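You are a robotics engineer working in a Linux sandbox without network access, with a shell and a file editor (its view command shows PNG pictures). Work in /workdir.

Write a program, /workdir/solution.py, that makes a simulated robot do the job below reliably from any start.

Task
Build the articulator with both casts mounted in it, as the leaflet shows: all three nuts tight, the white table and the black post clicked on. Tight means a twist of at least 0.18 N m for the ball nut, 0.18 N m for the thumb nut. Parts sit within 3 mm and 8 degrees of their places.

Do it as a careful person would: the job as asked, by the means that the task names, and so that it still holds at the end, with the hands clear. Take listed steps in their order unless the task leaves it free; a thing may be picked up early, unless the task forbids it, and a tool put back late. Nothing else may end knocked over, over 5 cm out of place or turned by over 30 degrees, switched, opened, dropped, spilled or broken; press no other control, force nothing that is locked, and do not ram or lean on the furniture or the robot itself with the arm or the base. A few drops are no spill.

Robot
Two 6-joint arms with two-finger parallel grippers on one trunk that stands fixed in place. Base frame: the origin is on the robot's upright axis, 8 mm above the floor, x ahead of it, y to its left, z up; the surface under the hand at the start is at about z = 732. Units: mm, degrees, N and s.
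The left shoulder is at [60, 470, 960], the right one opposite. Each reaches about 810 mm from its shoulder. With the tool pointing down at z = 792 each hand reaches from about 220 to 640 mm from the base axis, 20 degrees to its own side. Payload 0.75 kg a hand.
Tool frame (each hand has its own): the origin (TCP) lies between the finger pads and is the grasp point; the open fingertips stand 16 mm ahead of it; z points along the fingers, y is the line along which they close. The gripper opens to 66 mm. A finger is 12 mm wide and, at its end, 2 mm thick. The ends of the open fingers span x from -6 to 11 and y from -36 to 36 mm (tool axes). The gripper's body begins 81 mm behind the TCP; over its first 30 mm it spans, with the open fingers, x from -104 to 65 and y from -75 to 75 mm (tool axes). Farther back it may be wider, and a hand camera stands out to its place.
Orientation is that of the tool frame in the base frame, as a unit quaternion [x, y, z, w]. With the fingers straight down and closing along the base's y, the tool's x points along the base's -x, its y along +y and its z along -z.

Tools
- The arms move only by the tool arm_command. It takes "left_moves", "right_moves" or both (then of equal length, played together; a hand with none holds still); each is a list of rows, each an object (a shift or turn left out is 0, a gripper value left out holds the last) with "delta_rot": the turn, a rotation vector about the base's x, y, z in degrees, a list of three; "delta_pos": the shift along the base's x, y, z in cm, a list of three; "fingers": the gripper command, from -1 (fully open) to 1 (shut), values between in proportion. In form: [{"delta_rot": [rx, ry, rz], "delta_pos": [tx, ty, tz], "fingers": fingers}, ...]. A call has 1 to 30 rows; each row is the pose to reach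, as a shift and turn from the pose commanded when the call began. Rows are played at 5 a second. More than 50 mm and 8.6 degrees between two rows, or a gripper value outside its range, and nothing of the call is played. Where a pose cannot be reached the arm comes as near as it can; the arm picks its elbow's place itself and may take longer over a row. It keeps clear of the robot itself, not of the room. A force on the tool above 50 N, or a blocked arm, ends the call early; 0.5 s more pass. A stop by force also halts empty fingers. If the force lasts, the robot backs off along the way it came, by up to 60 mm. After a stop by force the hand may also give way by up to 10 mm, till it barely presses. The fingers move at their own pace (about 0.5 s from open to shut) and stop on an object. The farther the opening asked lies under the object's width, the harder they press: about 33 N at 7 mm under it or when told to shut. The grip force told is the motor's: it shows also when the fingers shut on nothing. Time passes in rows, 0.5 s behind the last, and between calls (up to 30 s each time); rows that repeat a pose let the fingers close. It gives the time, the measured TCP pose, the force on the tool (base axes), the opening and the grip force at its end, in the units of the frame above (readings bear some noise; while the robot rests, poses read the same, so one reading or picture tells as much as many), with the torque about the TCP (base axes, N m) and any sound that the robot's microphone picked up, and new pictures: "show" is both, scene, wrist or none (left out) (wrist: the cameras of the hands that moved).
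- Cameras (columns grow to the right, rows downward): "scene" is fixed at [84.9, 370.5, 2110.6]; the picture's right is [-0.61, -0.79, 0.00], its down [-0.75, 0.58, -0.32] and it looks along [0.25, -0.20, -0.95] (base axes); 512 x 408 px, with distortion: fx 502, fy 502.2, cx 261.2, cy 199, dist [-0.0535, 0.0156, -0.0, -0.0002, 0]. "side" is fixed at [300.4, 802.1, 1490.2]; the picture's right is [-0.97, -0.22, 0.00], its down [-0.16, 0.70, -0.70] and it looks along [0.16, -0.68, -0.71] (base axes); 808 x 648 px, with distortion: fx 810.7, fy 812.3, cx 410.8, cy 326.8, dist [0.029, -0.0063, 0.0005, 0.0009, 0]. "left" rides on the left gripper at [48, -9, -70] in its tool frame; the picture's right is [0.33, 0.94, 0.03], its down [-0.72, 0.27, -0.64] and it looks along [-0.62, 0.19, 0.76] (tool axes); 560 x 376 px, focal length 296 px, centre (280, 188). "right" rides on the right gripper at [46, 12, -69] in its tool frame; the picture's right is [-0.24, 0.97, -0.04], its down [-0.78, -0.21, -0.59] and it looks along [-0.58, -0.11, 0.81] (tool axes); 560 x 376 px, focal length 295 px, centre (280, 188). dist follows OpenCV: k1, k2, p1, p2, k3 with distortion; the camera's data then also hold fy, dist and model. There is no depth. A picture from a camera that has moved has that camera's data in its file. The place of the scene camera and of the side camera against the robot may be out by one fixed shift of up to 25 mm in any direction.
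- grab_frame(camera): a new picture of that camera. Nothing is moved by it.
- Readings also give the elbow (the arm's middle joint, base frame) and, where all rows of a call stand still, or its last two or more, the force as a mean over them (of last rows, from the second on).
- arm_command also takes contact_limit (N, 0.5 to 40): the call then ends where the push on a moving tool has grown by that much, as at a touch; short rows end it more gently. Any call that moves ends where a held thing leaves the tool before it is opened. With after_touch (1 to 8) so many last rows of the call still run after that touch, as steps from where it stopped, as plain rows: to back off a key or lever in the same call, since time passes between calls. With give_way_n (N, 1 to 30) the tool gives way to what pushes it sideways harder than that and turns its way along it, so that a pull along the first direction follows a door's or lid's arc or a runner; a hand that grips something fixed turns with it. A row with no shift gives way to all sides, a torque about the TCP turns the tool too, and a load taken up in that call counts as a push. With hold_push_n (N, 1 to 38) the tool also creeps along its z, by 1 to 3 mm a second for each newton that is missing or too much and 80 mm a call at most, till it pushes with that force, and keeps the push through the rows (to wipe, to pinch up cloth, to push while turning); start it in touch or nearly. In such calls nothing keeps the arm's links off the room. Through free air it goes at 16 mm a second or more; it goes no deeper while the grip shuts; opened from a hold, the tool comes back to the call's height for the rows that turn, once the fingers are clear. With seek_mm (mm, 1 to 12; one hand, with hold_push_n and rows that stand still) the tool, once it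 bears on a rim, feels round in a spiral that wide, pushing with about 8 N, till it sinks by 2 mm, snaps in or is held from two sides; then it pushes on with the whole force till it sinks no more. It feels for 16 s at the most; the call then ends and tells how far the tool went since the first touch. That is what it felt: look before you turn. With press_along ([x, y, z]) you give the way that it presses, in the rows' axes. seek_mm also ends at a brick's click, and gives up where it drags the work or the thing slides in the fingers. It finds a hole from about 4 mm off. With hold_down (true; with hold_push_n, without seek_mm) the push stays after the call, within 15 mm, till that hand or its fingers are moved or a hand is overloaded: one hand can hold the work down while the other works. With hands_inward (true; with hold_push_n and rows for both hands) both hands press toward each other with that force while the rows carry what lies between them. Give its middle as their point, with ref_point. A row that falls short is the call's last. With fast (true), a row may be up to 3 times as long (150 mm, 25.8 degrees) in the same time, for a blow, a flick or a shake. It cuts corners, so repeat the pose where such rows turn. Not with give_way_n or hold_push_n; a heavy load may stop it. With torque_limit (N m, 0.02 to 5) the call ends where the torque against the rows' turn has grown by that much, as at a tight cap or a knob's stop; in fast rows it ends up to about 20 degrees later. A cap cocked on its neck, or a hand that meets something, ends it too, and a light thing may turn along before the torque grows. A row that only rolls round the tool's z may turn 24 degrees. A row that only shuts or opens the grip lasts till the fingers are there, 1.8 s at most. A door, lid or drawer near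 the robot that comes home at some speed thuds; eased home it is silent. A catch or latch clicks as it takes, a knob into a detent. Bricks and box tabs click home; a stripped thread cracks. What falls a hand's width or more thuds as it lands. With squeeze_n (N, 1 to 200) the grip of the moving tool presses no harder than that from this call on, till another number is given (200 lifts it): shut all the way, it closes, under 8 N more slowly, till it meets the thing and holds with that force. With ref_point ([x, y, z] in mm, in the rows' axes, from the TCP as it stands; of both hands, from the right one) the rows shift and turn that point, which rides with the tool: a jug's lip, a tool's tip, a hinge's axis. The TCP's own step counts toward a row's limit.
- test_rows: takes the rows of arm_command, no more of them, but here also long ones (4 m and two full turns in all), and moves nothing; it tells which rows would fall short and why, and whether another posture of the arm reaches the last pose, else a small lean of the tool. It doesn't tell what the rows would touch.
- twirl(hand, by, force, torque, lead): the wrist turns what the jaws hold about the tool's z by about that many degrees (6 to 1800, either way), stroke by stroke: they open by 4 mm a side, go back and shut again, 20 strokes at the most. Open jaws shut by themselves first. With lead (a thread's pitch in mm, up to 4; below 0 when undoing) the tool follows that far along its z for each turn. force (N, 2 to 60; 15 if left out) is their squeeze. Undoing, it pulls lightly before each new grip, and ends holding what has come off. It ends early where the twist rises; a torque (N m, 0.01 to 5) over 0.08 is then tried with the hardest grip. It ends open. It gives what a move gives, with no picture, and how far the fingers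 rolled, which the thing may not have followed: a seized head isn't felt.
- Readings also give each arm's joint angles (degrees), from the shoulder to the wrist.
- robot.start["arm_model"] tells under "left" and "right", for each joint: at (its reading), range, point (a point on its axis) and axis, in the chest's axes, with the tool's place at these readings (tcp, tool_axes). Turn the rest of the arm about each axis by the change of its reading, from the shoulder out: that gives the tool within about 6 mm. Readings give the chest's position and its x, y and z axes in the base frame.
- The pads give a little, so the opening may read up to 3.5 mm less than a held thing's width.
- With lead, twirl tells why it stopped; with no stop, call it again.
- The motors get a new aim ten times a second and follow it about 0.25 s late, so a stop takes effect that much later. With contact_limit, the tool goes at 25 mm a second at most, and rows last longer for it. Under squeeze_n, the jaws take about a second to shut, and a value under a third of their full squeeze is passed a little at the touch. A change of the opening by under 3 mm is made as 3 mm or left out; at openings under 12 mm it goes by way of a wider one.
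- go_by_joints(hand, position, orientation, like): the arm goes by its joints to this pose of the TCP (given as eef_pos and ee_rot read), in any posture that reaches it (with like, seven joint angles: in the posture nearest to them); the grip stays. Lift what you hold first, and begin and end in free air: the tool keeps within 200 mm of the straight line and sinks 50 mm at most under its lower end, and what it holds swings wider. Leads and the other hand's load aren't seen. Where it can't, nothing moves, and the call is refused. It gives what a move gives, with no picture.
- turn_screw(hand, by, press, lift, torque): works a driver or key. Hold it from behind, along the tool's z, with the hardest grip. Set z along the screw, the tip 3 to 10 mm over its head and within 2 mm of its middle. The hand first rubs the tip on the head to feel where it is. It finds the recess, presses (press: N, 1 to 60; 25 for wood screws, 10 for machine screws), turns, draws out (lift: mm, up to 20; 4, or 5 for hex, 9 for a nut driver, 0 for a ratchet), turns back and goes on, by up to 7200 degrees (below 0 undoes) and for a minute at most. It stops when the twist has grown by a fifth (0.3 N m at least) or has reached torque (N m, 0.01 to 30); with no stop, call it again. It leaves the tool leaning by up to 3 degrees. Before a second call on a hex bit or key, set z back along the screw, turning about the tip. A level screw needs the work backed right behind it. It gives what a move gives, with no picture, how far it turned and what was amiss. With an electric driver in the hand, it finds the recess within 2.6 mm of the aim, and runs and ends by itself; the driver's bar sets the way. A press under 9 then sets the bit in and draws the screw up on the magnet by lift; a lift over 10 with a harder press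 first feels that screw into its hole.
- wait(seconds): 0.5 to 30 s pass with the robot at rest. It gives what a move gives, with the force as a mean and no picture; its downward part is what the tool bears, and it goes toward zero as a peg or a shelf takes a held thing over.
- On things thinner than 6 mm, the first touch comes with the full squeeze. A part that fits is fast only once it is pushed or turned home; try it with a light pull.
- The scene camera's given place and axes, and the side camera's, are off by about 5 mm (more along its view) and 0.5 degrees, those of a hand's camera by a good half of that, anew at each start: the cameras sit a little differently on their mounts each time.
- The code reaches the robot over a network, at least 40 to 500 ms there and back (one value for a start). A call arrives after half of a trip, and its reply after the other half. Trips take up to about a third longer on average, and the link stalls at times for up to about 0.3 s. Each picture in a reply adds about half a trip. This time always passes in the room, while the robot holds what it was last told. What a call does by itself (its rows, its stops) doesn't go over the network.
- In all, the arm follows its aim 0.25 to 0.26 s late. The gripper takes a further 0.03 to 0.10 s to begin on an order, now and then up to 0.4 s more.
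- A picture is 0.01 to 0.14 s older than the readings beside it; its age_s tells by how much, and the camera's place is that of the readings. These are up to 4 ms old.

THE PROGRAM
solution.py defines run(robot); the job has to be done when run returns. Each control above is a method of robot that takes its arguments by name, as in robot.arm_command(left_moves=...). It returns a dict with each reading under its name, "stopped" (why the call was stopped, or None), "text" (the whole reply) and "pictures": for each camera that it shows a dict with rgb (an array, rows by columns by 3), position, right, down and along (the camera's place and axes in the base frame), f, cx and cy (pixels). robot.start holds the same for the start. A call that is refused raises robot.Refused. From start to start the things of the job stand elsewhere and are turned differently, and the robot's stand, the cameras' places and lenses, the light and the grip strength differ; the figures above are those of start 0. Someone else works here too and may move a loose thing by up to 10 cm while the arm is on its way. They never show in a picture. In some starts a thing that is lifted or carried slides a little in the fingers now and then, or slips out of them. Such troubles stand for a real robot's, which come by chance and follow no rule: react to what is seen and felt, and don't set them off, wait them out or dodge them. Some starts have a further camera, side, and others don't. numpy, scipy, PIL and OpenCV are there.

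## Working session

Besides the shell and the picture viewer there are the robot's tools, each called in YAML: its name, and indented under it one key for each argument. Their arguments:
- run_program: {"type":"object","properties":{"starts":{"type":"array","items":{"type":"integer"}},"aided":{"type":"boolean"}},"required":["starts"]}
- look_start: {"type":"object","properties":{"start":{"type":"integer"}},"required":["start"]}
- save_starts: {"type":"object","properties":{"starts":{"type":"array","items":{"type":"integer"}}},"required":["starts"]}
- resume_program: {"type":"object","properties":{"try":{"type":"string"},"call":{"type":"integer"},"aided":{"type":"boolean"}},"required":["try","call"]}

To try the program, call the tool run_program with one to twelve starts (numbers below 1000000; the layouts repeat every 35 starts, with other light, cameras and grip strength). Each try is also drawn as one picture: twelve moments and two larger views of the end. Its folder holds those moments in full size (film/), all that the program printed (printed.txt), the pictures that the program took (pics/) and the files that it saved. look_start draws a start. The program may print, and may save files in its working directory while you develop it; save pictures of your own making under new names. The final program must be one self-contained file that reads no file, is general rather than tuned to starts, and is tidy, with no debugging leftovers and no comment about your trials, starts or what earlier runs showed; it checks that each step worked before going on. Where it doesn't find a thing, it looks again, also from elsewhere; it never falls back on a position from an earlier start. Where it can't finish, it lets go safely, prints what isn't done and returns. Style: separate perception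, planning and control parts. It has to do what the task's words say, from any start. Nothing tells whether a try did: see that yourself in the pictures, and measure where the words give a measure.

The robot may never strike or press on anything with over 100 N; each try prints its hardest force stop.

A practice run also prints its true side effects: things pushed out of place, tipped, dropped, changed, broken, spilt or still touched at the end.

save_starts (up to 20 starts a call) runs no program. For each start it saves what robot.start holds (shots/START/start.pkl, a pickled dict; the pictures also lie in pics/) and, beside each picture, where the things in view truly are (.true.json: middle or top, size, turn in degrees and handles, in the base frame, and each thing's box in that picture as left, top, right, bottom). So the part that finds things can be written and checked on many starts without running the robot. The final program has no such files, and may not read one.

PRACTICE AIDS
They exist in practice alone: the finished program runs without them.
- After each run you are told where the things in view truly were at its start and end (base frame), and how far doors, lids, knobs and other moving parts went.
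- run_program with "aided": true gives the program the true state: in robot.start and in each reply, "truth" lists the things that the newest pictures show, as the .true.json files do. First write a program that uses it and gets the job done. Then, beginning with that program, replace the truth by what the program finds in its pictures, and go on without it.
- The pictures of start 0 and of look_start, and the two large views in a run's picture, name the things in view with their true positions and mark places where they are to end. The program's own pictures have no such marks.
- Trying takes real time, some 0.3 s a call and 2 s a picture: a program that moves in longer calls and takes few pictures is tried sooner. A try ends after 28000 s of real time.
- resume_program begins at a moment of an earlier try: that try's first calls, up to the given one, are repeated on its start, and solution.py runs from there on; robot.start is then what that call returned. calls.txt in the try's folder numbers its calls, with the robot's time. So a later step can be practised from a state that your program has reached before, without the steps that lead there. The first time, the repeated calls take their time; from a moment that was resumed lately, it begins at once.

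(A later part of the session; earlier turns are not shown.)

View /workdir/view/a.png

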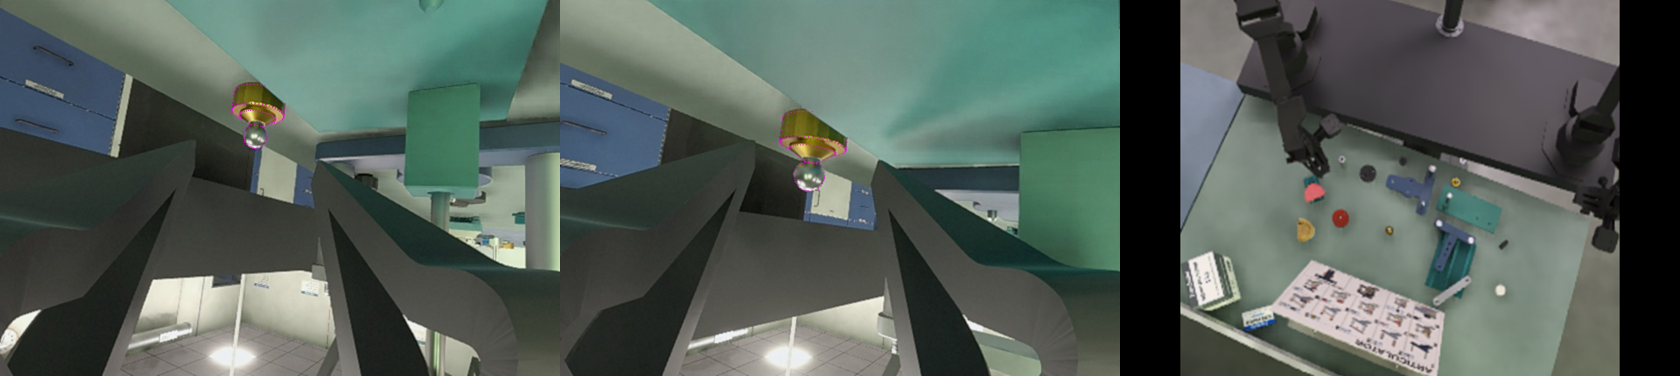

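```bash
cd /workdir && wc -l src/*.py && cat src/0_head.py src/1_geometry.py src/2_shapes.py
```

```text
    20 src/0_head.py
   255 src/1_geometry.py
   182 src/2_shapes.py
   177 src/3_fit.py
   127 src/4_belief.py
   241 src/5_world.py
   334 src/6_find.py
   475 src/7_plan.py
   223 src/8_control.py
   569 src/9_skills.py
  2603 total
"""Builds the dental articulator with a two-armed robot.

Geometry    rigid motions, the arms' kinematics and the shapes of the parts and the gripper
Perception  finds the parts in the hand cameras' pictures and calibrates the arms on them
Planning    picks the place to build at, and a hand and a grasp for each part
Control     moves the soft arms precisely, and grips, sets down, presses and tightens
Job         the leaflet's steps, each one checked before the next begins

Lengths are in mm, forces in N; joint angles, yaws and leans are in degrees, twists in radians.
"""
from dataclasses import dataclass
from functools import cache
from itertools import product

import cv2
import numpy as np
from scipy.linalg import block_diag
from scipy.spatial import ConvexHull
from scipy.spatial.transform import Rotation


# ======================================================================================
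# Geometry
# ======================================================================================

UP = np.array([0.0, 0.0, 1.0])


def rot_x(angle):
    c, s = np.cos(np.radians(angle)), np.sin(np.radians(angle))
    return np.array([[1, 0, 0], [0, c, -s], [0, s, c]])


def rot_y(angle):
    c, s = np.cos(np.radians(angle)), np.sin(np.radians(angle))
    return np.array([[c, 0, s], [0, 1, 0], [-s, 0, c]])


def rot_z(angle):
    c, s = np.cos(np.radians(angle)), np.sin(np.radians(angle))
    return np.array([[c, -s, 0], [s, c, 0], [0, 0, 1]])


def pose(rotation=None, position=(0, 0, 0)):
    result = np.eye(4)
    if rotation is not None:
        result[:3, :3] = rotation
    result[:3, 3] = position
    return result


def shift(x=0.0, y=0.0, z=0.0):
    return pose(None, (x, y, z))


def invert(place):
    return np.linalg.inv(place)


def carry(place, points):
    return points @ place[:3, :3].T + place[:3, 3]


def from_twist(twist):
    return pose(cv2.Rodrigues(np.array(twist[3:], float))[0], twist[:3])


def to_twist(place):
    return np.concatenate([place[:3, 3], Rotation.from_matrix(place[:3, :3]).as_rotvec()])


def adjoint(place):
    """Turns a small motion given in the axes of `place` into the same motion in its parent's."""
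    x, y, z = place[:3, 3]
    result = np.zeros((6, 6))
    result[:3, :3] = result[3:, 3:] = place[:3, :3]
    result[:3, 3:] = np.array([[0, -z, y], [z, 0, -x], [-y, x, 0]]) @ place[:3, :3]
    return result


def spread(lengths, angles):
    """Standard deviations of a twist, from millimetres and degrees."""
    return np.concatenate([np.ones(3) * lengths, np.ones(3) * np.radians(angles)])


def unit(vectors):
    return vectors / np.maximum(np.linalg.norm(vectors, axis=-1, keepdims=True), 1e-9)


def heading(vector):
    return np.degrees(np.arctan2(vector[1], vector[0]))


def wrap(angle, period=360.0):
    return (angle + period / 2) % period - period / 2


def angle_between(a, b):
    return np.degrees(np.arccos(np.clip(unit(a) @ unit(b), -1, 1)))


def close(first, second, distance, angle):
    return np.abs(to_twist(invert(first) @ second) / spread(distance, angle)).max() < 1


def upright(place):
    return place[2, 2] > 0.8


# ---- Arm kinematics: waist, shoulder, elbow, forearm roll, wrist pitch, tool roll ----

SHOULDER = {"left": np.array([60.0, 470.0, 960.0]), "right": np.array([60.0, -470.0, 960.0])}
UPPER_ARM = np.array([59.55, 0.0, 300.0])
FOREARM = 300.0
WRIST_TO_TOOL = 199.8
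JOINT_STOPS = np.array([[-150, -80, 20, -150, 8, -173], [150, 69.5, 172, 150, 125, 173]])


def chain(side, joints):
    """The tool's pose, and a point on each joint's axis with that axis."""
    waist = rot_z(joints[0])
    fore = waist @ rot_y(joints[1] + joints[2])
    rolled = fore @ rot_z(joints[3])
    tool = rolled @ rot_y(joints[4]) @ rot_z(joints[5])
    shoulder = SHOULDER[side]
    elbow = shoulder + waist @ rot_y(joints[1]) @ UPPER_ARM
    wrist = elbow + FOREARM * fore[:, 2]
    points = np.array([shoulder, shoulder, elbow, wrist, wrist, wrist])
    axes = np.array([UP, waist[:, 1], waist[:, 1], fore[:, 2], rolled[:, 1], tool[:, 2]])
    return pose(tool, wrist + WRIST_TO_TOOL * tool[:, 2]), points, axes


def forward(side, joints):
    return chain(side, joints)[0]


def inverse(side, tools):
    """The joint angles that give tool poses with the elbow up. Beyond its length the arm is stretched."""
    x, y, z = np.moveaxis(tools[..., :3, 3] - WRIST_TO_TOOL * tools[..., :3, 2] - SHOULDER[side], -1, 0)
    upper, kink = np.linalg.norm(UPPER_ARM), np.arctan2(UPPER_ARM[0], UPPER_ARM[2])
    span = np.clip(np.sqrt(x * x + y * y + z * z), 50, upper + FOREARM - 0.01)
    waist = np.arctan2(y, x)
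    shoulder = np.arctan2(np.hypot(x, y), z) - np.arccos((upper ** 2 + span ** 2 - FOREARM ** 2) / (2 * upper * span)) - kink
    elbow = np.arccos((span ** 2 - upper ** 2 - FOREARM ** 2) / (2 * upper * FOREARM)) + kink
    ahead, left, up = np.moveaxis(tools[..., :3, :3], (-2, -1), (0, 1))
    ahead, left = np.cos(waist) * ahead + np.sin(waist) * left, np.cos(waist) * left - np.sin(waist) * ahead
    dip = shoulder + elbow
    ahead, up = np.cos(dip) * ahead - np.sin(dip) * up, np.sin(dip) * ahead + np.cos(dip) * up
    return np.degrees(np.stack([waist, shoulder, elbow, np.arctan2(left[2], ahead[2]),
                                np.arccos(np.clip(up[2], -1, 1)), np.arctan2(up[1], -up[0])], axis=-1))


def pointing_down(yaw, lean=0.0):
    """A tool that closes level, its camera on the side away from `yaw` and its fingers leaning toward it."""
    return rot_z(yaw) @ rot_y(180 - lean)


# ---- Shapes ----

class Solid:
    """A convex body. `outline` and `crease` tell how well its contour and its inner edges show."""

    def __init__(self, *layers, outline=1.0, crease=0.0):
        self.corners = np.vstack(layers)
        self.outline, self.crease, self.sunk = outline, crease, np.zeros(3)
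        self.hull = ConvexHull(self.corners)
        self.planes = np.unique(self.hull.equations.round(5), axis=0)
        self.centre = (self.corners.min(0) + self.corners.max(0)) / 2
        self.radius = np.linalg.norm(self.corners - self.centre, axis=1).max()

    def edges(self):
        """Both ends of each edge and the normals of the two faces that meet there."""
        face, corner = np.nonzero(self.hull.neighbors > np.arange(len(self.hull.neighbors))[:, None])
        first, second = self.hull.equations[face, :3], self.hull.equations[self.hull.neighbors[face, corner], :3]
        ends = [self.corners[self.hull.simplices[face, (corner + k) % 3]] for k in (1, 2)]
        bent = np.sum(first * second, axis=1) < 0.9999
        return ends[0][bent], ends[1][bent], first[bent], second[bent]

    def distance(self, points):
        """How far the points lie outside the body at least; negative inside it."""
        return (points @ self.planes[:, :3].T + self.planes[:, 3]).max(axis=1)

    def hides(self, points, eye, margin):
        rays = eye - points
        along = np.clip(np.sum((self.centre - points) * rays, axis=1) / np.sum(rays * rays, axis=1), 0, 1)
        hidden = np.linalg.norm(points + along[:, None] * rays - self.centre, axis=1) < self.radius + margin
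        if hidden.any():
            height = points[hidden] @ self.planes[:, :3].T + self.planes[:, 3] - margin
            slope = rays[hidden] @ self.planes[:, :3].T + 1e-9
            crossing = -height / slope
            hidden[hidden] = (np.where(slope < 0, crossing, 0).max(axis=1)
                              < np.where(slope > 0, crossing, 1).min(axis=1))
        return hidden


class Mark:
    """A closed line that shows on a level face, such as the rim of a hole, or at a small depth under it."""

    def __init__(self, corners, crease=1.0, facing=UP, depth=0.0):
        self.corners, self.facing, self.sunk = corners - depth * facing, facing, depth * facing
        self.outline, self.crease = 0.0, crease

    def edges(self):
        normals = np.tile(self.facing, (len(self.corners), 1))
        return self.corners, np.roll(self.corners, 1, axis=0), normals, normals


class Shape:
    """Convex bodies and marks, with sample points along all their edges."""

    STEP = 2.0

    def __init__(self, pieces):
        self.solids = [piece for piece in pieces if isinstance(piece, Solid)]
        self.corners = np.vstack([solid.corners for solid in self.solids])
        self.bounds = self.corners.min(0), self.corners.max(0)
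        self.centre = sum(self.bounds) / 2
        self.radius = np.linalg.norm(self.corners - self.centre, axis=1).max()
        self.height = self.corners[:, 2].max()
        self.body = max(self.solids, key=lambda solid: solid.hull.volume)
        self.girth = np.median(np.ptp(self.body.corners, axis=0))
        samples = [np.concatenate(column) for column in zip(*map(self.sample, pieces))]
        self.points, self.surface, self.steps, self.first, self.second, self.outline, self.crease = samples

    def sample(self, piece):
        starts, ends, first, second = piece.edges()
        counts = np.ceil(np.linalg.norm(ends - starts, axis=1) / self.STEP).astype(int)
        edge = np.repeat(np.arange(len(counts)), counts)
        steps = ((ends - starts) / counts[:, None])[edge]
        points = starts[edge] + steps * (np.arange(len(edge)) - (np.cumsum(counts) - counts)[edge] + 0.5)[:, None]
        sharp = (np.sum(first * second, axis=1) < 0.75) | isinstance(piece, Mark)
        bare = np.ones(len(points), bool)
        for other in self.solids:
            if other is not piece and isinstance(piece, Solid):
                bare &= other.distance(points) > 0.02
        columns = (points, points + piece.sunk, steps, first[edge], second[edge],
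                   np.full(len(edge), piece.outline), piece.crease * sharp[edge])
        return [column[bare] for column in columns]

    def weights_from(self, eye):
        """How well each edge sample shows from a point, but for what stands before it."""
        rays = eye - self.points
        first, second = np.sum(rays * self.first, axis=1) > 0, np.sum(rays * self.second, axis=1) > 0
        return np.where(first != second, self.outline, self.crease * first)


def ring(radius, z, x=0.0, y=0.0, count=24):
    angles = np.linspace(0, 2 * np.pi, count, endpoint=False)
    radius = radius * (1 + (np.pi / count) ** 2 / 3)
    return np.column_stack([x + radius * np.cos(angles), y + radius * np.sin(angles), np.full(count, z)])


def drum(radius, bottom, top, x=0.0, y=0.0, count=24, **looks):
    return Solid(ring(radius, bottom, x, y, count), ring(radius, top, x, y, count), **looks)


def oblong(half, near, far, z, corner=0.0):
    """A rectangle from -half to half in x and from near to far in y, with rounded corners."""
    points = []
    for k, (x, y) in enumerate([(half - corner, far - corner), (corner - half, far - corner),
                                (corner - half, near + corner), (half - corner, near + corner)]):
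        angles = np.radians(90 * k + np.linspace(0, 90, 5 if corner else 1))
        points += [(x + corner * np.cos(a), y + corner * np.sin(a), z) for a in angles]
    return np.array(points)


def slab(half, near, far, bottom, top, corner=0.0, **looks):
    return Solid(oblong(half, near, far, bottom, corner), oblong(half, near, far, top, corner), **looks)


def mirrored(half_outline, z, size=1.0):
    """A level outline from its half at positive x."""
    half = size * np.array(half_outline, float)
    return np.column_stack([np.vstack([half, half[::-1] * (-1, 1)]), np.full(2 * len(half), z)])


# Each part's axes are those it has in the finished articulator: z up, x along the cross bar, the nose
# toward -y. Its origin lies under its middle. The kit's common size factor is measured at run time.

FOOT = 1.0  # a chamfered bottom edge shows this far above the underside


def frame_shape(rod=(53.4, 54.4, 3.6, 97.7), height=13.3, bar=(67.6, 15.1, 7.4), stem=(20.9, -73.2, 10.8), disc=29.9,
                peg=(18.4, 2.5, 17.0), stud=(-54.6, 2.7, 19.6)):
    pieces = [slab(bar[0], rod[1] - bar[1], rod[1] + bar[1], FOOT, height, bar[2], crease=0.1),
              slab(stem[0], stem[1], rod[1], FOOT, height, stem[2], crease=0.1),
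              drum(disc, FOOT, height, count=48, crease=0.1),
              drum(stud[1], height, stud[2], 0, stud[0], count=10, outline=0.4)]
    for side in (-1, 1):
        pieces += [drum(rod[2], height, rod[3], side * rod[0], rod[1], count=12, outline=0.3),
                   drum(peg[1], height, peg[2], side * peg[0], count=10, outline=0.4)]
    return pieces


def puck(radius, bottom, rim, face, top, count=24, outline=1.0, shown=(0.3, 0.3)):
    """A drum with a chamfer from its rim up to its face. `shown` tells how well those two edges show."""
    return [Solid(ring(radius, bottom, count=count), ring(radius, rim, count=count), ring(face, top, count=count), outline=outline),
            Mark(ring(radius, rim, count=count), shown[0]), Mark(ring(face, top, count=count), shown[1])]


def bore_marks(radius, height, crease, x=0.0, y=0.0):
    return [Mark(ring(radius, height, x, y), crease), Mark(ring(radius, 0, x, y), crease, -UP)]


def column_shape(radius=9.5, rim=64.0, face=9.0, height=64.6, bore=4.1):
    return [*puck(radius, FOOT, rim, face, height, outline=0.3, shown=(0.2, 0.7)), *bore_marks(bore, height, 3.0)]


def cross_bar_shape(half=64.9, width=10.7, rim=8.3, bevel=0.34, height=9.4, corner=7.8, hole_x=53.0, hole=4.3):
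    face = oblong(half - bevel, bevel - width, width - bevel, height, corner - bevel)
    return [Solid(oblong(half, -width, width, FOOT, corner), oblong(half, -width, width, rim, corner), face, outline=0.3),
            Mark(face), Mark(ring(hole, height, -hole_x), 1.5), Mark(ring(hole, height, hole_x), 1.5)]


def ball_nut_shape(radius=12.2, rim=9.5, face=12.0, height=9.8, collar=(8.5, 11.5), neck=(2.6, 15.0),
                   ball=(5.5, 20.5)):
    belts = [ring(ball[0] * np.cos(a), ball[1] + ball[0] * np.sin(a), count=14) for a in np.radians(range(-50, 81, 26))]
    return [*puck(radius, FOOT, rim, face, height), Solid(*belts, outline=0.5), Mark(ring(3.9, 0), 1.0, -UP),
            Solid(ring(collar[0], height), ring(*collar), ring(*neck), outline=0.2, crease=0.2)]


def key_shape(base, key):
    return Solid(oblong(key[0] + 1.5, -key[1] - 1.5, key[1] + 1.5, base),
                 oblong(key[0], -key[1], key[1], base + key[2]), outline=0.5, crease=0.2)


KEY_SOCKET = Mark(oblong(10.3, -6.4, 6.4, 0), 1.0, -UP)


def black_plate_shape(radius=25.9, rim=9.0, face=25.4, height=9.7, key=(8.6, 4.7, 5.7), hole_x=18.2, hole=3.1):
    return [*puck(radius, FOOT, rim, face, height, 40), key_shape(height, key),
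            *bore_marks(hole, height, 3.0, -hole_x), *bore_marks(hole, height, 3.0, hole_x)]


def red_plate_shape(radius=26.0, height=8.9, screw=(2.7, 27.1), peg=(17.8, 2.1, 14.4)):
    pieces = [drum(radius, FOOT, height, count=40, crease=0.4), drum(screw[0], height, screw[1], count=12, outline=0.6)]
    for y in (-peg[0], peg[0]):
        pieces += [drum(peg[1], height, peg[2], 0, y, 10, outline=2.0), Mark(ring(peg[1], height, 0, y, 10))]
    return [*pieces, KEY_SOCKET]


def teeth_shape(arch, gum, crown, widths):
    line = mirrored(arch, 0)
    return [Solid(*[ring(width, z, x, y, 8) for x, y, _ in pair for width, z in zip(widths, (gum, crown))], outline=0.15)
            for pair in zip(line, line[1:])]


def yellow_cast_shape(edge=((29.7, 23.8), (32.8, 17.4), (30.5, 1.19), (21.5, -14.4), (6.7, -23.6)), foot=24.3,
                      body=(11.5, 22.9), arch=((24.2, 16.4), (21.9, 2.3), (13.8, -9.2), (4.4, -16.0)), top=35.8,
                      widths=(7.2, 3.3)):
    return [Solid(ring(foot, FOOT), mirrored(edge, body[0], 0.95), outline=0.4), KEY_SOCKET,
            Solid(mirrored(edge, body[0]), mirrored(edge, body[1]), crease=0.1), *teeth_shape(arch, body[1], top, widths)]


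def blue_cast_shape(edge=((30.1, 23.3), (32.7, 17.2), (30.3, 1.11), (21.1, -14.5), (6.5, -23.4)), head=(24.0, 36.2),
                    body=(12.5, 24.7), inset=0.97, key=(8.7, 4.9, 5.7),
                    arch=((25.4, 17.0), (22.0, 1.8), (14.5, -10.3), (5.1, -16.1)), widths=(5.6, 2.3)):
    return [Solid(ring(*head, count=32), mirrored(edge, body[1], inset)), key_shape(head[1], key),
            Mark(ring(*head, count=32), 0.3), Mark(mirrored(edge, body[1], inset), 0.5),
            Solid(mirrored(edge, body[0]), mirrored(edge, body[1]), outline=0.5), *teeth_shape(arch, body[0], FOOT, widths)]


def wax_shape(edge=((28.0, 23.6), (32.1, 18.3), (29.8, 1.9), (21.0, -13.3), (6.5, -22.4)), height=8.5, inset=0.93):
    return [Solid(mirrored(edge, 0.5), mirrored(edge, height), crease=0.1), Mark(mirrored(edge, height, inset), 0.1)]


def upper_arm_shape(bar=(66.5, 12.5, 12.9, 8.6), hinge=(53.1, 54.1, 8.7, 14.5), stem=(13.5, -66.3, 9.5, 8.9),
                    peg_y=17.4, hole=3.3, socket=6.0, pin_y=-54.1, stud=(1.9, 20.8)):
    pieces = [slab(bar[0], hinge[1] - bar[1], hinge[1] + bar[1], FOOT, bar[2], bar[3], crease=0.2),
              slab(stem[0], stem[1], hinge[1], FOOT, stem[2], stem[3], crease=0.2),
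              drum(stud[0], bar[2], stud[1], 0, hinge[1], 10, outline=0.4)]
    pieces += [Mark(ring(hinge[2], hinge[3], side * hinge[0], hinge[1])) for side in (-1, 1)]
    pieces += [Mark(ring(socket, 0, side * hinge[0], hinge[1]), 1.0, -UP) for side in (-1, 1)]
    return pieces + [mark for y in (-peg_y, 0, peg_y, pin_y) for mark in bore_marks(hole, stem[2], 0.7, 0, y)]


def table_shape(radius=14.4, rim=11.6, face=14.0, height=12.4):
    return [*puck(radius, FOOT, rim, face, height, outline=0.5, shown=(0.3, 0.6)), Mark(ring(3.2, 0), 2.0, -UP)]


def thumb_nut_shape(radius=12.2, collar=4.0, rim=13.9, face=12.0, height=14.3, bore=3.1):
    return [*puck(radius, collar, rim, face, height), drum(7.0, 0, collar, outline=0.5), *bore_marks(bore, height, 2.0)]


def post_shape(radius=6.4, shoulder=26.6, tip=4.2, height=29.6):
    return [Solid(ring(radius, 0), ring(radius, shoulder), ring(tip, height)), Mark(ring(3.0, 0), 0.5, -UP)]


def pin_shape(tip=(0.9, 5.5), shaft=2.8, radius=7.1, neck=93.9, rim=107.9, face=6.4, height=109.2):
    return [Solid(ring(tip[0], 0, count=12), ring(shaft, tip[1], count=12), outline=3.0),
            drum(shaft, tip[1], neck, count=12, outline=0.3), *puck(radius, neck, rim, face, height, outline=0.5, shown=(0.5, 1.0))]


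def block(half_x, half_y, bottom, top, x=0.0, y=0.0, **looks):
    return Solid(*[oblong(half_x, -half_y, half_y, z) + (x, y, 0) for z in (bottom, top)], **looks)


def stand_shape(plate=(40.4, 96.6, 8.4), holder=(19.3, -71.6, 10.6, 10.7, 42.9),
                pegs=((19.3, -13.2, 2.0, 14.5), (19.6, 33.1, 2.8, 23.5), (19.4, 73.7, 2.8, 23.5))):
    return [block(plate[0], plate[1], 0, plate[2], crease=0.1),
            block(holder[2], holder[3], plate[2], holder[4], *holder[:2], outline=0.6, crease=0.2),
            *[drum(radius, plate[2], top, x, y, 8, outline=0.3) for x, y, radius, top in pegs]]


def finger_shape(side):
    """The finger on one side of y, with the tip of its pad at y = 0."""
    flip = np.array([1.0, side, 1.0])
    end = flip * [(x, y, 17.0) for x in (-1.8, 8.2) for y in (0.1, 1.7)]
    waist = flip * [(-13.2, 3.2, -16), (11.8, 3.2, -16), (-9.0, 16.0, -16), (14.9, 16.0, -16)]
    heel = flip * [(-23.6, 6, -45), (-15, 31, -45), (20, 6, -45), (20, 31, -45), *product((-26, 12), (8, 25), (-80,))]
    knuckle = flip * [(x, y, z) for x, z, _ in ring(12.7, 0, 12.1, -46.8, 12) for y in (6.6, 29.0)]
    return [Solid(end, waist), Solid(waist, heel, outline=0), Solid(knuckle, outline=0)]


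FINGERS = {side: Shape(finger_shape(side)) for side in (-1, 1)}
FINGERTIP = np.array([3.2, 0.0, 17.0])
FULL_OPENING = 66.0


class Kind:
    """What the parts of one sort have in common.

    It looks the same after a turn of `period` about z, or after any turn if that is 0. `tints` are its
    colours. While it is upright, it may be known better by those of its `top`, or of a `patch` there."""

    def __init__(self, name, pieces, period, tints, top=None, patch=None):
        self.name, self.shape, self.period = name, Shape(pieces), period
        self.any_look = self.shape, tints.split()
        self.upright_look = Shape([patch]) if patch else self.shape, (top or tints).split()

    def look(self, place):
        """The shape and the tints by which the part stands out at a place."""
        return self.upright_look if upright(place) else self.any_look


def twins(kind):
    """The turns about its z that leave a part as it is."""
    return np.array([pose(rot_z(yaw)) for yaw in range(0, 360, kind.period or 15)])


PALE = "white steel floor"
FRAME = Kind("frame", frame_shape(), 360, "navy")
COLUMN = Kind("column", column_shape(), 0, PALE, "hole", drum(3.4, 64.0, 64.6))
CROSS_BAR = Kind("cross bar", cross_bar_shape(), 180, PALE, "steel white")
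BALL_NUT = Kind("ball nut", ball_nut_shape(), 0, "gold yellow")
BLACK_PLATE = Kind("black plate", black_plate_shape(), 180, "black")
TABLE = Kind("white table", table_shape(), 0, PALE)
YELLOW_CAST = Kind("yellow cast", yellow_cast_shape(), 360, PALE + " gold yellow", "gold yellow")
WAX = Kind("wax bite", wax_shape(), 360, "pink")
BLUE_CAST = Kind("blue cast", blue_cast_shape(), 360, PALE + " sky")
RED_PLATE = Kind("red plate", red_plate_shape(), 180, "red")
ARM = Kind("upper arm", upper_arm_shape(), 360, "navy sky")
HINGE_CAPS = np.array([[-53.1, 54.1, 14.5], [53.1, 54.1, 14.5]])  # bright spots on top of the upper arm
THUMB_NUT = Kind("thumb nut", thumb_nut_shape(), 0, "black")
POST = Kind("black post", post_shape(), 0, "black")
PIN = Kind("incisal pin", pin_shape(), 0, PALE, "steel white", drum(6.5, 107.8, 108.4))
STAND = Kind("pin stand", stand_shape(), 360, "teal")
```

```bash
cd /workdir && cat src/9_skills.py | head -420
```

```text
class Worker:
    """Looks, grips, sets down, presses and screws with the two arms."""

    # x, y, z, yaw and lean of the left tool for a look over its half of the bench
    SURVEY = ((240, 40, 1010, -30, -15), (360, 160, 1060, 90, -30), (440, 120, 1060, 60, -30), (480, 280, 1060, 90, -30),
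              (480, 320, 1010, 30, -30), (520, 280, 1010, -90, -15), (520, 320, 1010, -60, -15), (520, 360, 1060, -90, -30),
              (240, 400, 1010, -90, -30), (320, 400, 1060, 0, -30))
    PARKING = (300, 480, 1010, 0, 0)
    NEAR, FAR = (190, 230, 280), (290, 350, 420)  # distances to look from
    CLICK_FORCES = (12, 22, 30, 36)
    PECKS = ((0, 0), (0, 0), (2, 0), (-2, 0), (0, 1.5), (0, -1.5))  # where a part is tried, along the tool's x and y
    BRACE_FORCE = 20
    TIGHT = 0.31  # N m as the wrist reads it, with its friction of up to 0.07

    def __init__(self, robot):
        self.world = World(robot.start)
        self.belief, self.frame = self.world.belief, self.world.part(FRAME)
        self.finder, self.planner = Finder(self.world), None
        self.arms = {side: Arm(robot, hand) for side, hand in self.world.hands.items()}
        for side, arm in self.arms.items():
            arm.partner = self.arms[OTHER[side]]

    # ---- Moving about ----

    @staticmethod
    def posture(arm, x, y, z, yaw, lean):
        mirror = np.sign(SHOULDER[arm.side][1])
        return pose(pointing_down(mirror * yaw, lean), (x, mirror * y, z))

    def park(self, arm, solids=()):
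        goal = self.posture(arm, *self.PARKING)
        if np.linalg.norm(arm.miss(goal, FINGERTIP)) > 50:
            arm.follow(self.planner.flight(arm.side, arm.tool, goal, solids) if self.planner else [arm.joints_for(goal)])

    def fly(self, arm, goal, opening=None, solids=()):
        """Takes a hand through the air. The other one makes room, unless it is among the solids to avoid."""
        if not solids:
            self.park(arm.partner)
        arm.follow(self.planner.flight(arm.side, arm.tool, goal, solids), rest=3, opening=opening, show="wrist")

    # ---- Looking ----

    def tour(self, aside=0):
        """Shots of the whole bench."""
        shots = []
        for side, order in (("left", 1), ("right", -1)):
            arm = self.arms[side]
            if self.world.load(side):
                continue
            self.park(arm.partner)
            if self.planner:
                self.park(arm)
            for x, y, z, yaw, lean in self.SURVEY[::order]:
                arm.follow([arm.joints_for(self.posture(arm, x - abs(aside), y, z, yaw + aside, lean))], rest=3, show="wrist")
                shots.append(arm.shot())
        return shots

    def survey(self):
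        """Calibrates the hands, finds the parts and maps the bench. A part or two may be left for a closer search."""
        shots = [arm.shot() for arm in self.arms.values()]
        for aside in (0, 20, -20):
            shots += self.tour(aside)
            if not aside:
                for shot in shots:
                    self.world.see_fingers(shot)
                self.finder.learn_bench_colour(shots)
            self.finder.find_kit(shots)
            missing = [part.kind for part in self.world.kit if not part.known]
            if len(missing) < 3 and not {FRAME, STAND} & set(missing):
                self.finder.bench = BenchMap(self.finder, shots)
                self.planner = Planner(self.world, self.finder.bench)
                return
        raise Trouble("not found: " + ", ".join(kind.name for kind in missing))

    def glances(self, spot, distances):
        """Shots of a spot (bench axes) from three sides."""
        shots = []
        for side, tool in self.planner.viewpoints(spot + self.world.bench_height * UP, distances):
            self.fly(self.arms[side], tool, FULL_OPENING)
            shots.append(self.arms[side].shot())
        return shots

    def inspect(self, part, spot):
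        """Looks closely for a part at a spot. Tells whether it is there."""
        shots = self.glances(spot, self.NEAR)
        part.lose()
        return bool(shots) and self.finder.find_tumbled(part, shots, spot) > 0

    def hunt(self, part, shots, area):
        """Follows up what the shots show of a lost part in an area. Tells whether it is found."""
        if part is self.frame:
            return self.finder.find_frame(shots, area) > 0
        return any(self.inspect(part, spot) for spot in self.finder.suspects(part.kind, shots, area))

    def search(self, part):
        """Finds a part anew: first around where it was last, then all over the bench."""
        part.lose()
        spot = part.place()[:3, 3] * (1, 1, 0)
        shots = self.glances(spot, self.FAR) if spot[0] > WORK_AREA[0, 0] else []
        if shots and self.hunt(part, shots, np.clip(spot[:2] + [[-170], [170]], *WORK_AREA)):
            return
        if not self.hunt(part, shots + self.tour(self.world.random.uniform(-15, 15)), WORK_AREA):
            raise Trouble(f"the {part.kind.name} is nowhere to be seen")

    def take_stock(self):
        """Searches for what the survey has missed, and looks closely at which way round the post lies."""
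        for part in self.world.kit:
            if part.known and part.kind is POST:
                self.inspect(part, carry(part.local, part.shape.centre))
            if not part.known:
                self.search(part)

    def look(self, arm, part):
        if part is self.world.load(arm.side):
            deviations, about = self.world.leeway(part)
            self.belief.loosen(part, 0.08 * deviations, about)
        return self.world.watch(arm.shot(), part)

    def look_at_work(self, arm):
        """Follows the frame, the parts on it and the part in the hand. Tells whether the work is still there."""
        if self.world.load(arm.side):
            self.look(arm, self.world.load(arm.side))
        return self.look(arm, self.frame) >= 0

    def follow_work(self, arm):
        if not self.look_at_work(arm):
            raise Trouble("the frame is out of sight")

    # ---- Taking and putting ----

    def pick(self, arm, part, grasp):
        """Takes a part and lifts it clear."""
        def goal(back=0.0):
            return part.place() @ grasp.tool @ shift(z=-back)

        def approach():
            self.fly(arm, goal(55), grasp.opening)
            if self.look(arm, part) < 0 and not found_anew:
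                return False
            arm.move(goal(18), 12, show="wrist")
            return self.look(arm, part) >= 0 or found_anew

        planned, found_anew = goal(), False
        while not approach():
            self.search(part)
            if not close(planned, goal(), 8, 12):
                raise Trouble(f"the {part.kind.name} has been moved")
            found_anew = True
        arm.settle(goal(18), FINGERTIP, (grasp.opening - grasp.width) / 6, 3)
        arm.move(goal(), 5)
        arm.settle(goal(), FINGERTIP, 0.8, 3)
        self.close_on(arm, part, grasp)
        if part is self.frame:
            arm.move(shift(z=3) @ self.planner.drag(arm.side, part.place()) @ arm.tool, 5, free=False)
        arm.lift(max(HOLDS[part.kind].lift, self.planner.way_out(part) + 8), HOLDS[part.kind].pace)
        self.look(arm, part)

    def close_on(self, arm, part, grasp):
        if not arm.grip(0, squeeze_n=HOLDS[part.kind].squeeze) or not -6 < arm.opening - grasp.width < 5:
            raise Trouble(f"the fingers did not close on the {part.kind.name}")
        self.belief.hand_over(part, arm.hand.tool)
        pads = grasp.tool @ pose(None, FINGERTIP)
        self.belief.loosen(part, spread((0.6, 1.5, 0.3), (0.7, 0.7, 2.0)), pads)
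        self.belief.assume(arm.hand.tool, part, invert(grasp.tool), spread((9, 0.4, 9), 30), pads)

    def lower(self, arm, place, entry, look, allowance=np.inf):
        """Lowers the part in a hand to a place, which is asked for anew after each look. Tells if it got down."""
        part = self.world.load(arm.side)

        def goal(height):
            return shift(z=height) @ place() @ invert(part.local)

        def sink(height):
            arm.move(goal(height - 2.5), 3 if height > entry - 25 else 7, free=False)
            if height:
                self.look(arm, part)
            miss = arm.miss(goal(height), part.local[:3, 3])
            return arm.clicked or miss[2] < allowance and np.linalg.norm(miss[:2]) < allowance + 3

        arm.move(goal(entry + 7), 10, show="wrist")
        look(arm)
        arm.settle(goal(entry + 3), part.local[:3, 3], 0.5)
        for height in sorted({max(entry - 9, 0), 0}, reverse=True):
            down = sink(height)
            if not down and part.kind is not PIN:
                arm.wiggle(part.local[:3, 3])
                down = sink(height)
            if not down:
                arm.move(shift(z=goal(entry + 4)[2, 3] - arm.tool[2, 3]) @ arm.tool, 6, free=False)
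                return False
        return True

    def let_go(self, arm, parent):
        """Opens the hand and draws it back."""
        part = self.world.load(arm.side)
        arm.relax()
        self.belief.hand_over(part, parent)
        arm.grip(min(arm.opening + 12, FULL_OPENING), squeeze_n=200)
        arm.follow(arm.line(arm.tool @ shift(z=-24), 6) + [arm.joints_for(arm.tool @ shift(z=-back)) for back in (38, 55)],
                   show="wrist")

    def put_down(self, arm, place=None):
        """Stands or lays the part in a hand on the bench, at the given place if it can go there as it is held."""
        part = self.world.load(arm.side)
        for _ in range(3):
            if place is None or not self.planner.fits(arm.side, place):
                place = self.planner.put_away(arm.side)
            if place is None:
                raise Trouble(f"there is no room to put the {part.kind.name} down")
            self.fly(arm, shift(z=35) @ place @ invert(part.local))
            self.look(arm, part)
            if self.planner.fits(arm.side, place):
                break
        self.lower(arm, lambda: place, 3, lambda _: self.look(arm, part))
        self.let_go(arm, self.world.bench)
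        deviations, about = self.world.leeway(part)
        self.belief.restart(part, self.world.bench, invert(self.world.bench.place()) @ place, 0.3 * deviations, about)
        if self.look(arm, part) <= 0 or not upright(place):
            self.search(part)

    def hover(self, arm, goal):
        """Takes a hand to a pose high over the work, and makes sure that the work is still below."""
        for _ in range(3):
            self.fly(arm, goal())
            if self.look_at_work(arm):
                return
            before = self.frame.place()
            self.search(self.frame)
            if not close(before, self.frame.place(), 15, 10):
                raise Trouble("the frame has been moved")
        raise Trouble("the frame does not show clearly")

    def insert(self, arm, seat, step):
        """Puts the part in a hand on its seat, and pushes it home if it has to click."""
        part = self.world.load(arm.side)
        self.hover(arm, lambda: shift(z=step.entry + 35) @ seat() @ invert(part.local))
        if not self.planner.fits(arm.side, seat()):
            raise Trouble(f"the {part.kind.name} cannot be put in as it is held")
        try:
            self.peck(arm, seat, step)
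            if step.fastening:
                self.push_home(arm, part.local[:3, 3], self.CLICK_FORCES[:-1])
        except Trouble:
            if not arm.clicked:
                raise
        part.clicked_on = arm.clicked and step.fastening == "click"
        self.leave_on(arm, seat())

    def peck(self, arm, seat, step):
        """Lowers the part in a hand till it goes in, a little aside each further time."""
        for attempt, aside in enumerate(self.PECKS):
            aside = shift(*arm.tool[:2, :2] @ aside)
            allowance = min(2.2 + 0.5 * attempt, 3.7) + 2 * bool(step.fastening)
            if self.lower(arm, lambda: aside @ seat(), step.entry, self.follow_work, allowance):
                return
        raise Trouble(f"the {step.kind.name} does not go in")

    def leave_on(self, arm, seat):
        part = self.world.load(arm.side)
        self.let_go(arm, self.frame)
        self.belief.restart(part, self.frame, invert(self.frame.place()) @ seat, spread(0.5, (0.5, 0.5, 1.2)))

    # ---- Pressing and screwing ----

    def push_home(self, arm, point, forces):
        """Pushes harder and harder till a click is heard."""
        height = arm.tool[2, 3]
        for force in forces:
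            if arm.clicked or arm.tool[2, 3] < height - 7 or not arm.press(force, point):
                break

    def poke(self, part):
        """Pushes a part that stands on its stud home with the fingertips. Returns the arm that did."""
        top = carry(self.world.sized(part.place()), part.shape.height * UP)
        _, side, tool = self.planner.poke(SHOULDER, top, Obstacles(self.planner.bench, self.planner.layout(part)), 4.0)
        if not side:
            raise Trouble(f"no hand can push the {part.kind.name} home")
        arm = self.arms[side]
        try:
            self.touch(arm, invert(self.frame.place()) @ tool)
            self.push_home(arm, FINGERTIP, self.CLICK_FORCES)
        finally:
            part.clicked_on = arm.clicked
        self.withdraw(arm)
        return arm

    def touch(self, arm, tool, solids=()):
        """Sets the shut fingertips on the work. The tool's pose is given in the frame's axes."""
        self.fly(arm, self.frame.place() @ tool @ shift(z=-60), 0, solids)
        self.follow_work(arm)
        arm.move(shift(z=5) @ self.frame.place() @ tool, 12, show="wrist")
        self.look_at_work(arm)
        arm.settle(shift(z=4) @ self.frame.place() @ tool, FINGERTIP, 0.8, 3)
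        arm.move(shift(z=-3) @ self.frame.place() @ tool, 3, free=False)

    def withdraw(self, arm):
        arm.relax()
        arm.move(shift(z=6) @ arm.tool, 3, rest=0)
        arm.move(arm.tool @ shift(z=-55), 12, show="wrist")

    def screw(self, arm, nut, seat, step):
        """Runs a nut down its thread and tightens it. For a ball nut the other hand holds the frame down."""
        helper = arm.partner if step.kind is BALL_NUT else None
        self.hover(arm, lambda: arm.upright_at(seat()[:3, 3] + (step.entry + 32) * UP, -STROKE))
        sweep = self.planner.sweep(arm.side, seat())
        try:
            if helper:
                tool = self.planner.brace(arm.side, self.frame.place(), seat(), self.planner.layout(nut))[2]
                if tool is None:
                    raise Trouble("no hand can hold the frame")
                self.touch(helper, invert(self.frame.place()) @ tool, sweep)
                helper.press(self.BRACE_FORCE)
            if self.world.load(arm.side):
                self.set_nut_on(arm, nut, lambda: shift(z=step.entry - 1) @ seat())
            self.run_down(arm, helper, nut, seat, step)
        finally:
            if helper:
                self.withdraw(helper)
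                self.park(helper, sweep)

    def set_nut_on(self, arm, nut, place):
        def make_sure(_):
            self.follow_work(arm)
            if angle_between(nut.local[:3, 2], -UP) > 4:
                raise Trouble(f"the {nut.kind.name} sits askew in the fingers")

        make_sure(arm)
        turn = pose(rot_z(heading((invert(place()) @ nut.place())[:3, 0])))
        self.lower(arm, lambda: place() @ turn, 1, make_sure)

    def run_down(self, arm, helper, nut, seat, step):
        """Turns a nut stroke by stroke till it is tight. It lets go of the nut unless that has missed its thread."""
        height, twists, caught = nut.place()[2, 3] - seat()[2, 3], [], True
        try:
            for stroke in range(int(step.entry) + 8):
                if stroke or not self.world.load(arm.side):
                    height = self.regrip(arm, nut, seat, height)
                roll, pad = arm.joints[5], NUT_PAD if stroke else nut.local[:3, 3]
                push = 0 if helper and stroke else 4 if height > 2 else 8
                free = arm.spin(arm.joints, np.arange(8, STROKE - roll, 8), push, pad, torque_limit=0.05)
                if not free or arm.twist > 0.18:
                    twists.append(self.tighten(arm, helper, pad))
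                elif helper and not stroke and not arm.tug():
                    caught = False
                    raise Trouble(f"the {nut.kind.name} has not caught its thread")
                height = max(0.0, height - THREAD_PITCH * (arm.joints[5] - roll) / 360)
                if twists and twists[-1] > self.TIGHT or sum(twist > self.TIGHT - 0.09 for twist in twists) > 2:
                    return
            raise Trouble(f"the {nut.kind.name} does not get tight")
        finally:
            if caught and self.world.load(arm.side):
                self.leave_on(arm, shift(z=height) @ seat())

    def regrip(self, arm, nut, seat, height):
        """Lets go of a nut, rolls back and takes it again. Returns its height over its seat."""
        hold = HOLDS[nut.kind]
        width = self.world.scale * hold.lines[0][0]
        self.belief.restart(nut, self.frame, invert(self.frame.place()) @ shift(z=height) @ seat(), spread((0.5, 0.5, 0.6), 0.3))
        arm.relax()
        arm.grip(width + 11)
        arm.move(shift(z=8) @ arm.tool, 4, rest=0)
        arm.follow([arm.joints_for(arm.upright_at(nut.place()[:3, 3] + (hold.tips + 10) * UP, -STROKE))],
                   rest=3, fast=True, show="wrist")
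        self.look_at_work(arm)
        if self.look(arm, nut) < -0.02:
            nut.lose()
            raise Trouble(f"the {nut.kind.name} has come off")
        goal = arm.upright_at(nut.place()[:3, 3] + max(hold.tips, 3.0 - height) * UP, -STROKE)
        arm.move(goal, 4)
        arm.settle(goal, NUT_PAD, 0.6, 4)
        self.close_on(arm, nut, Grasp(invert(nut.place()) @ goal, width, 0))
        return nut.place()[2, 3] - seat()[2, 3]

    def tighten(self, arm, helper, pad):
        """Turns on in small steps till the twist is high enough or the fingers slip. Returns the highest twist."""
        if helper:
            helper.press(self.BRACE_FORCE)
        start, opening, twist = arm.joints, arm.opening, 0.0
        for angle in np.arange(5, min(50, JOINT_STOPS[1, 5] - start[5]), 4):
            if twist > self.TIGHT or arm.opening < max(opening - 3, 15):
                break
            arm.spin(start, [angle] * 2, 0 if helper else 15, pad)
            twist = max(twist, arm.twist)
        return twist

    # ---- After trouble ----

    def recover(self):
        """Frees the hands and raises them. What one of them still holds is put on the bench."""
        for arm in self.arms.values():
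            part = self.world.load(arm.side)
            if part and arm.opening < 4:
                part.lose()
            if self.world.load(arm.side):
                arm.move(shift(z=self.planner.way_out(part)) @ arm.tool, 6, free=False)
                self.put_down(arm)
            elif carry(arm.tool, FINGERTIP)[2] < self.world.bench_height + 160:
                arm.relax()
                arm.grip(min(arm.opening + 12, FULL_OPENING))
                self.withdraw(arm)

    def clear_hands(self):
        self.recover()
        for arm in self.arms.values():
            self.park(arm)


# ======================================================================================
# The job
# ======================================================================================

class Job:
    ATTEMPTS, PATIENCE = 7, 30  # the most setbacks in one step and in all

    def __init__(self, robot):
        self.worker = Worker(robot)
        self.world, self.frame = self.worker.world, self.worker.frame
        self.mounted, self.site, self.attempt, self.setbacks = [], np.eye(4), 0, 0
```

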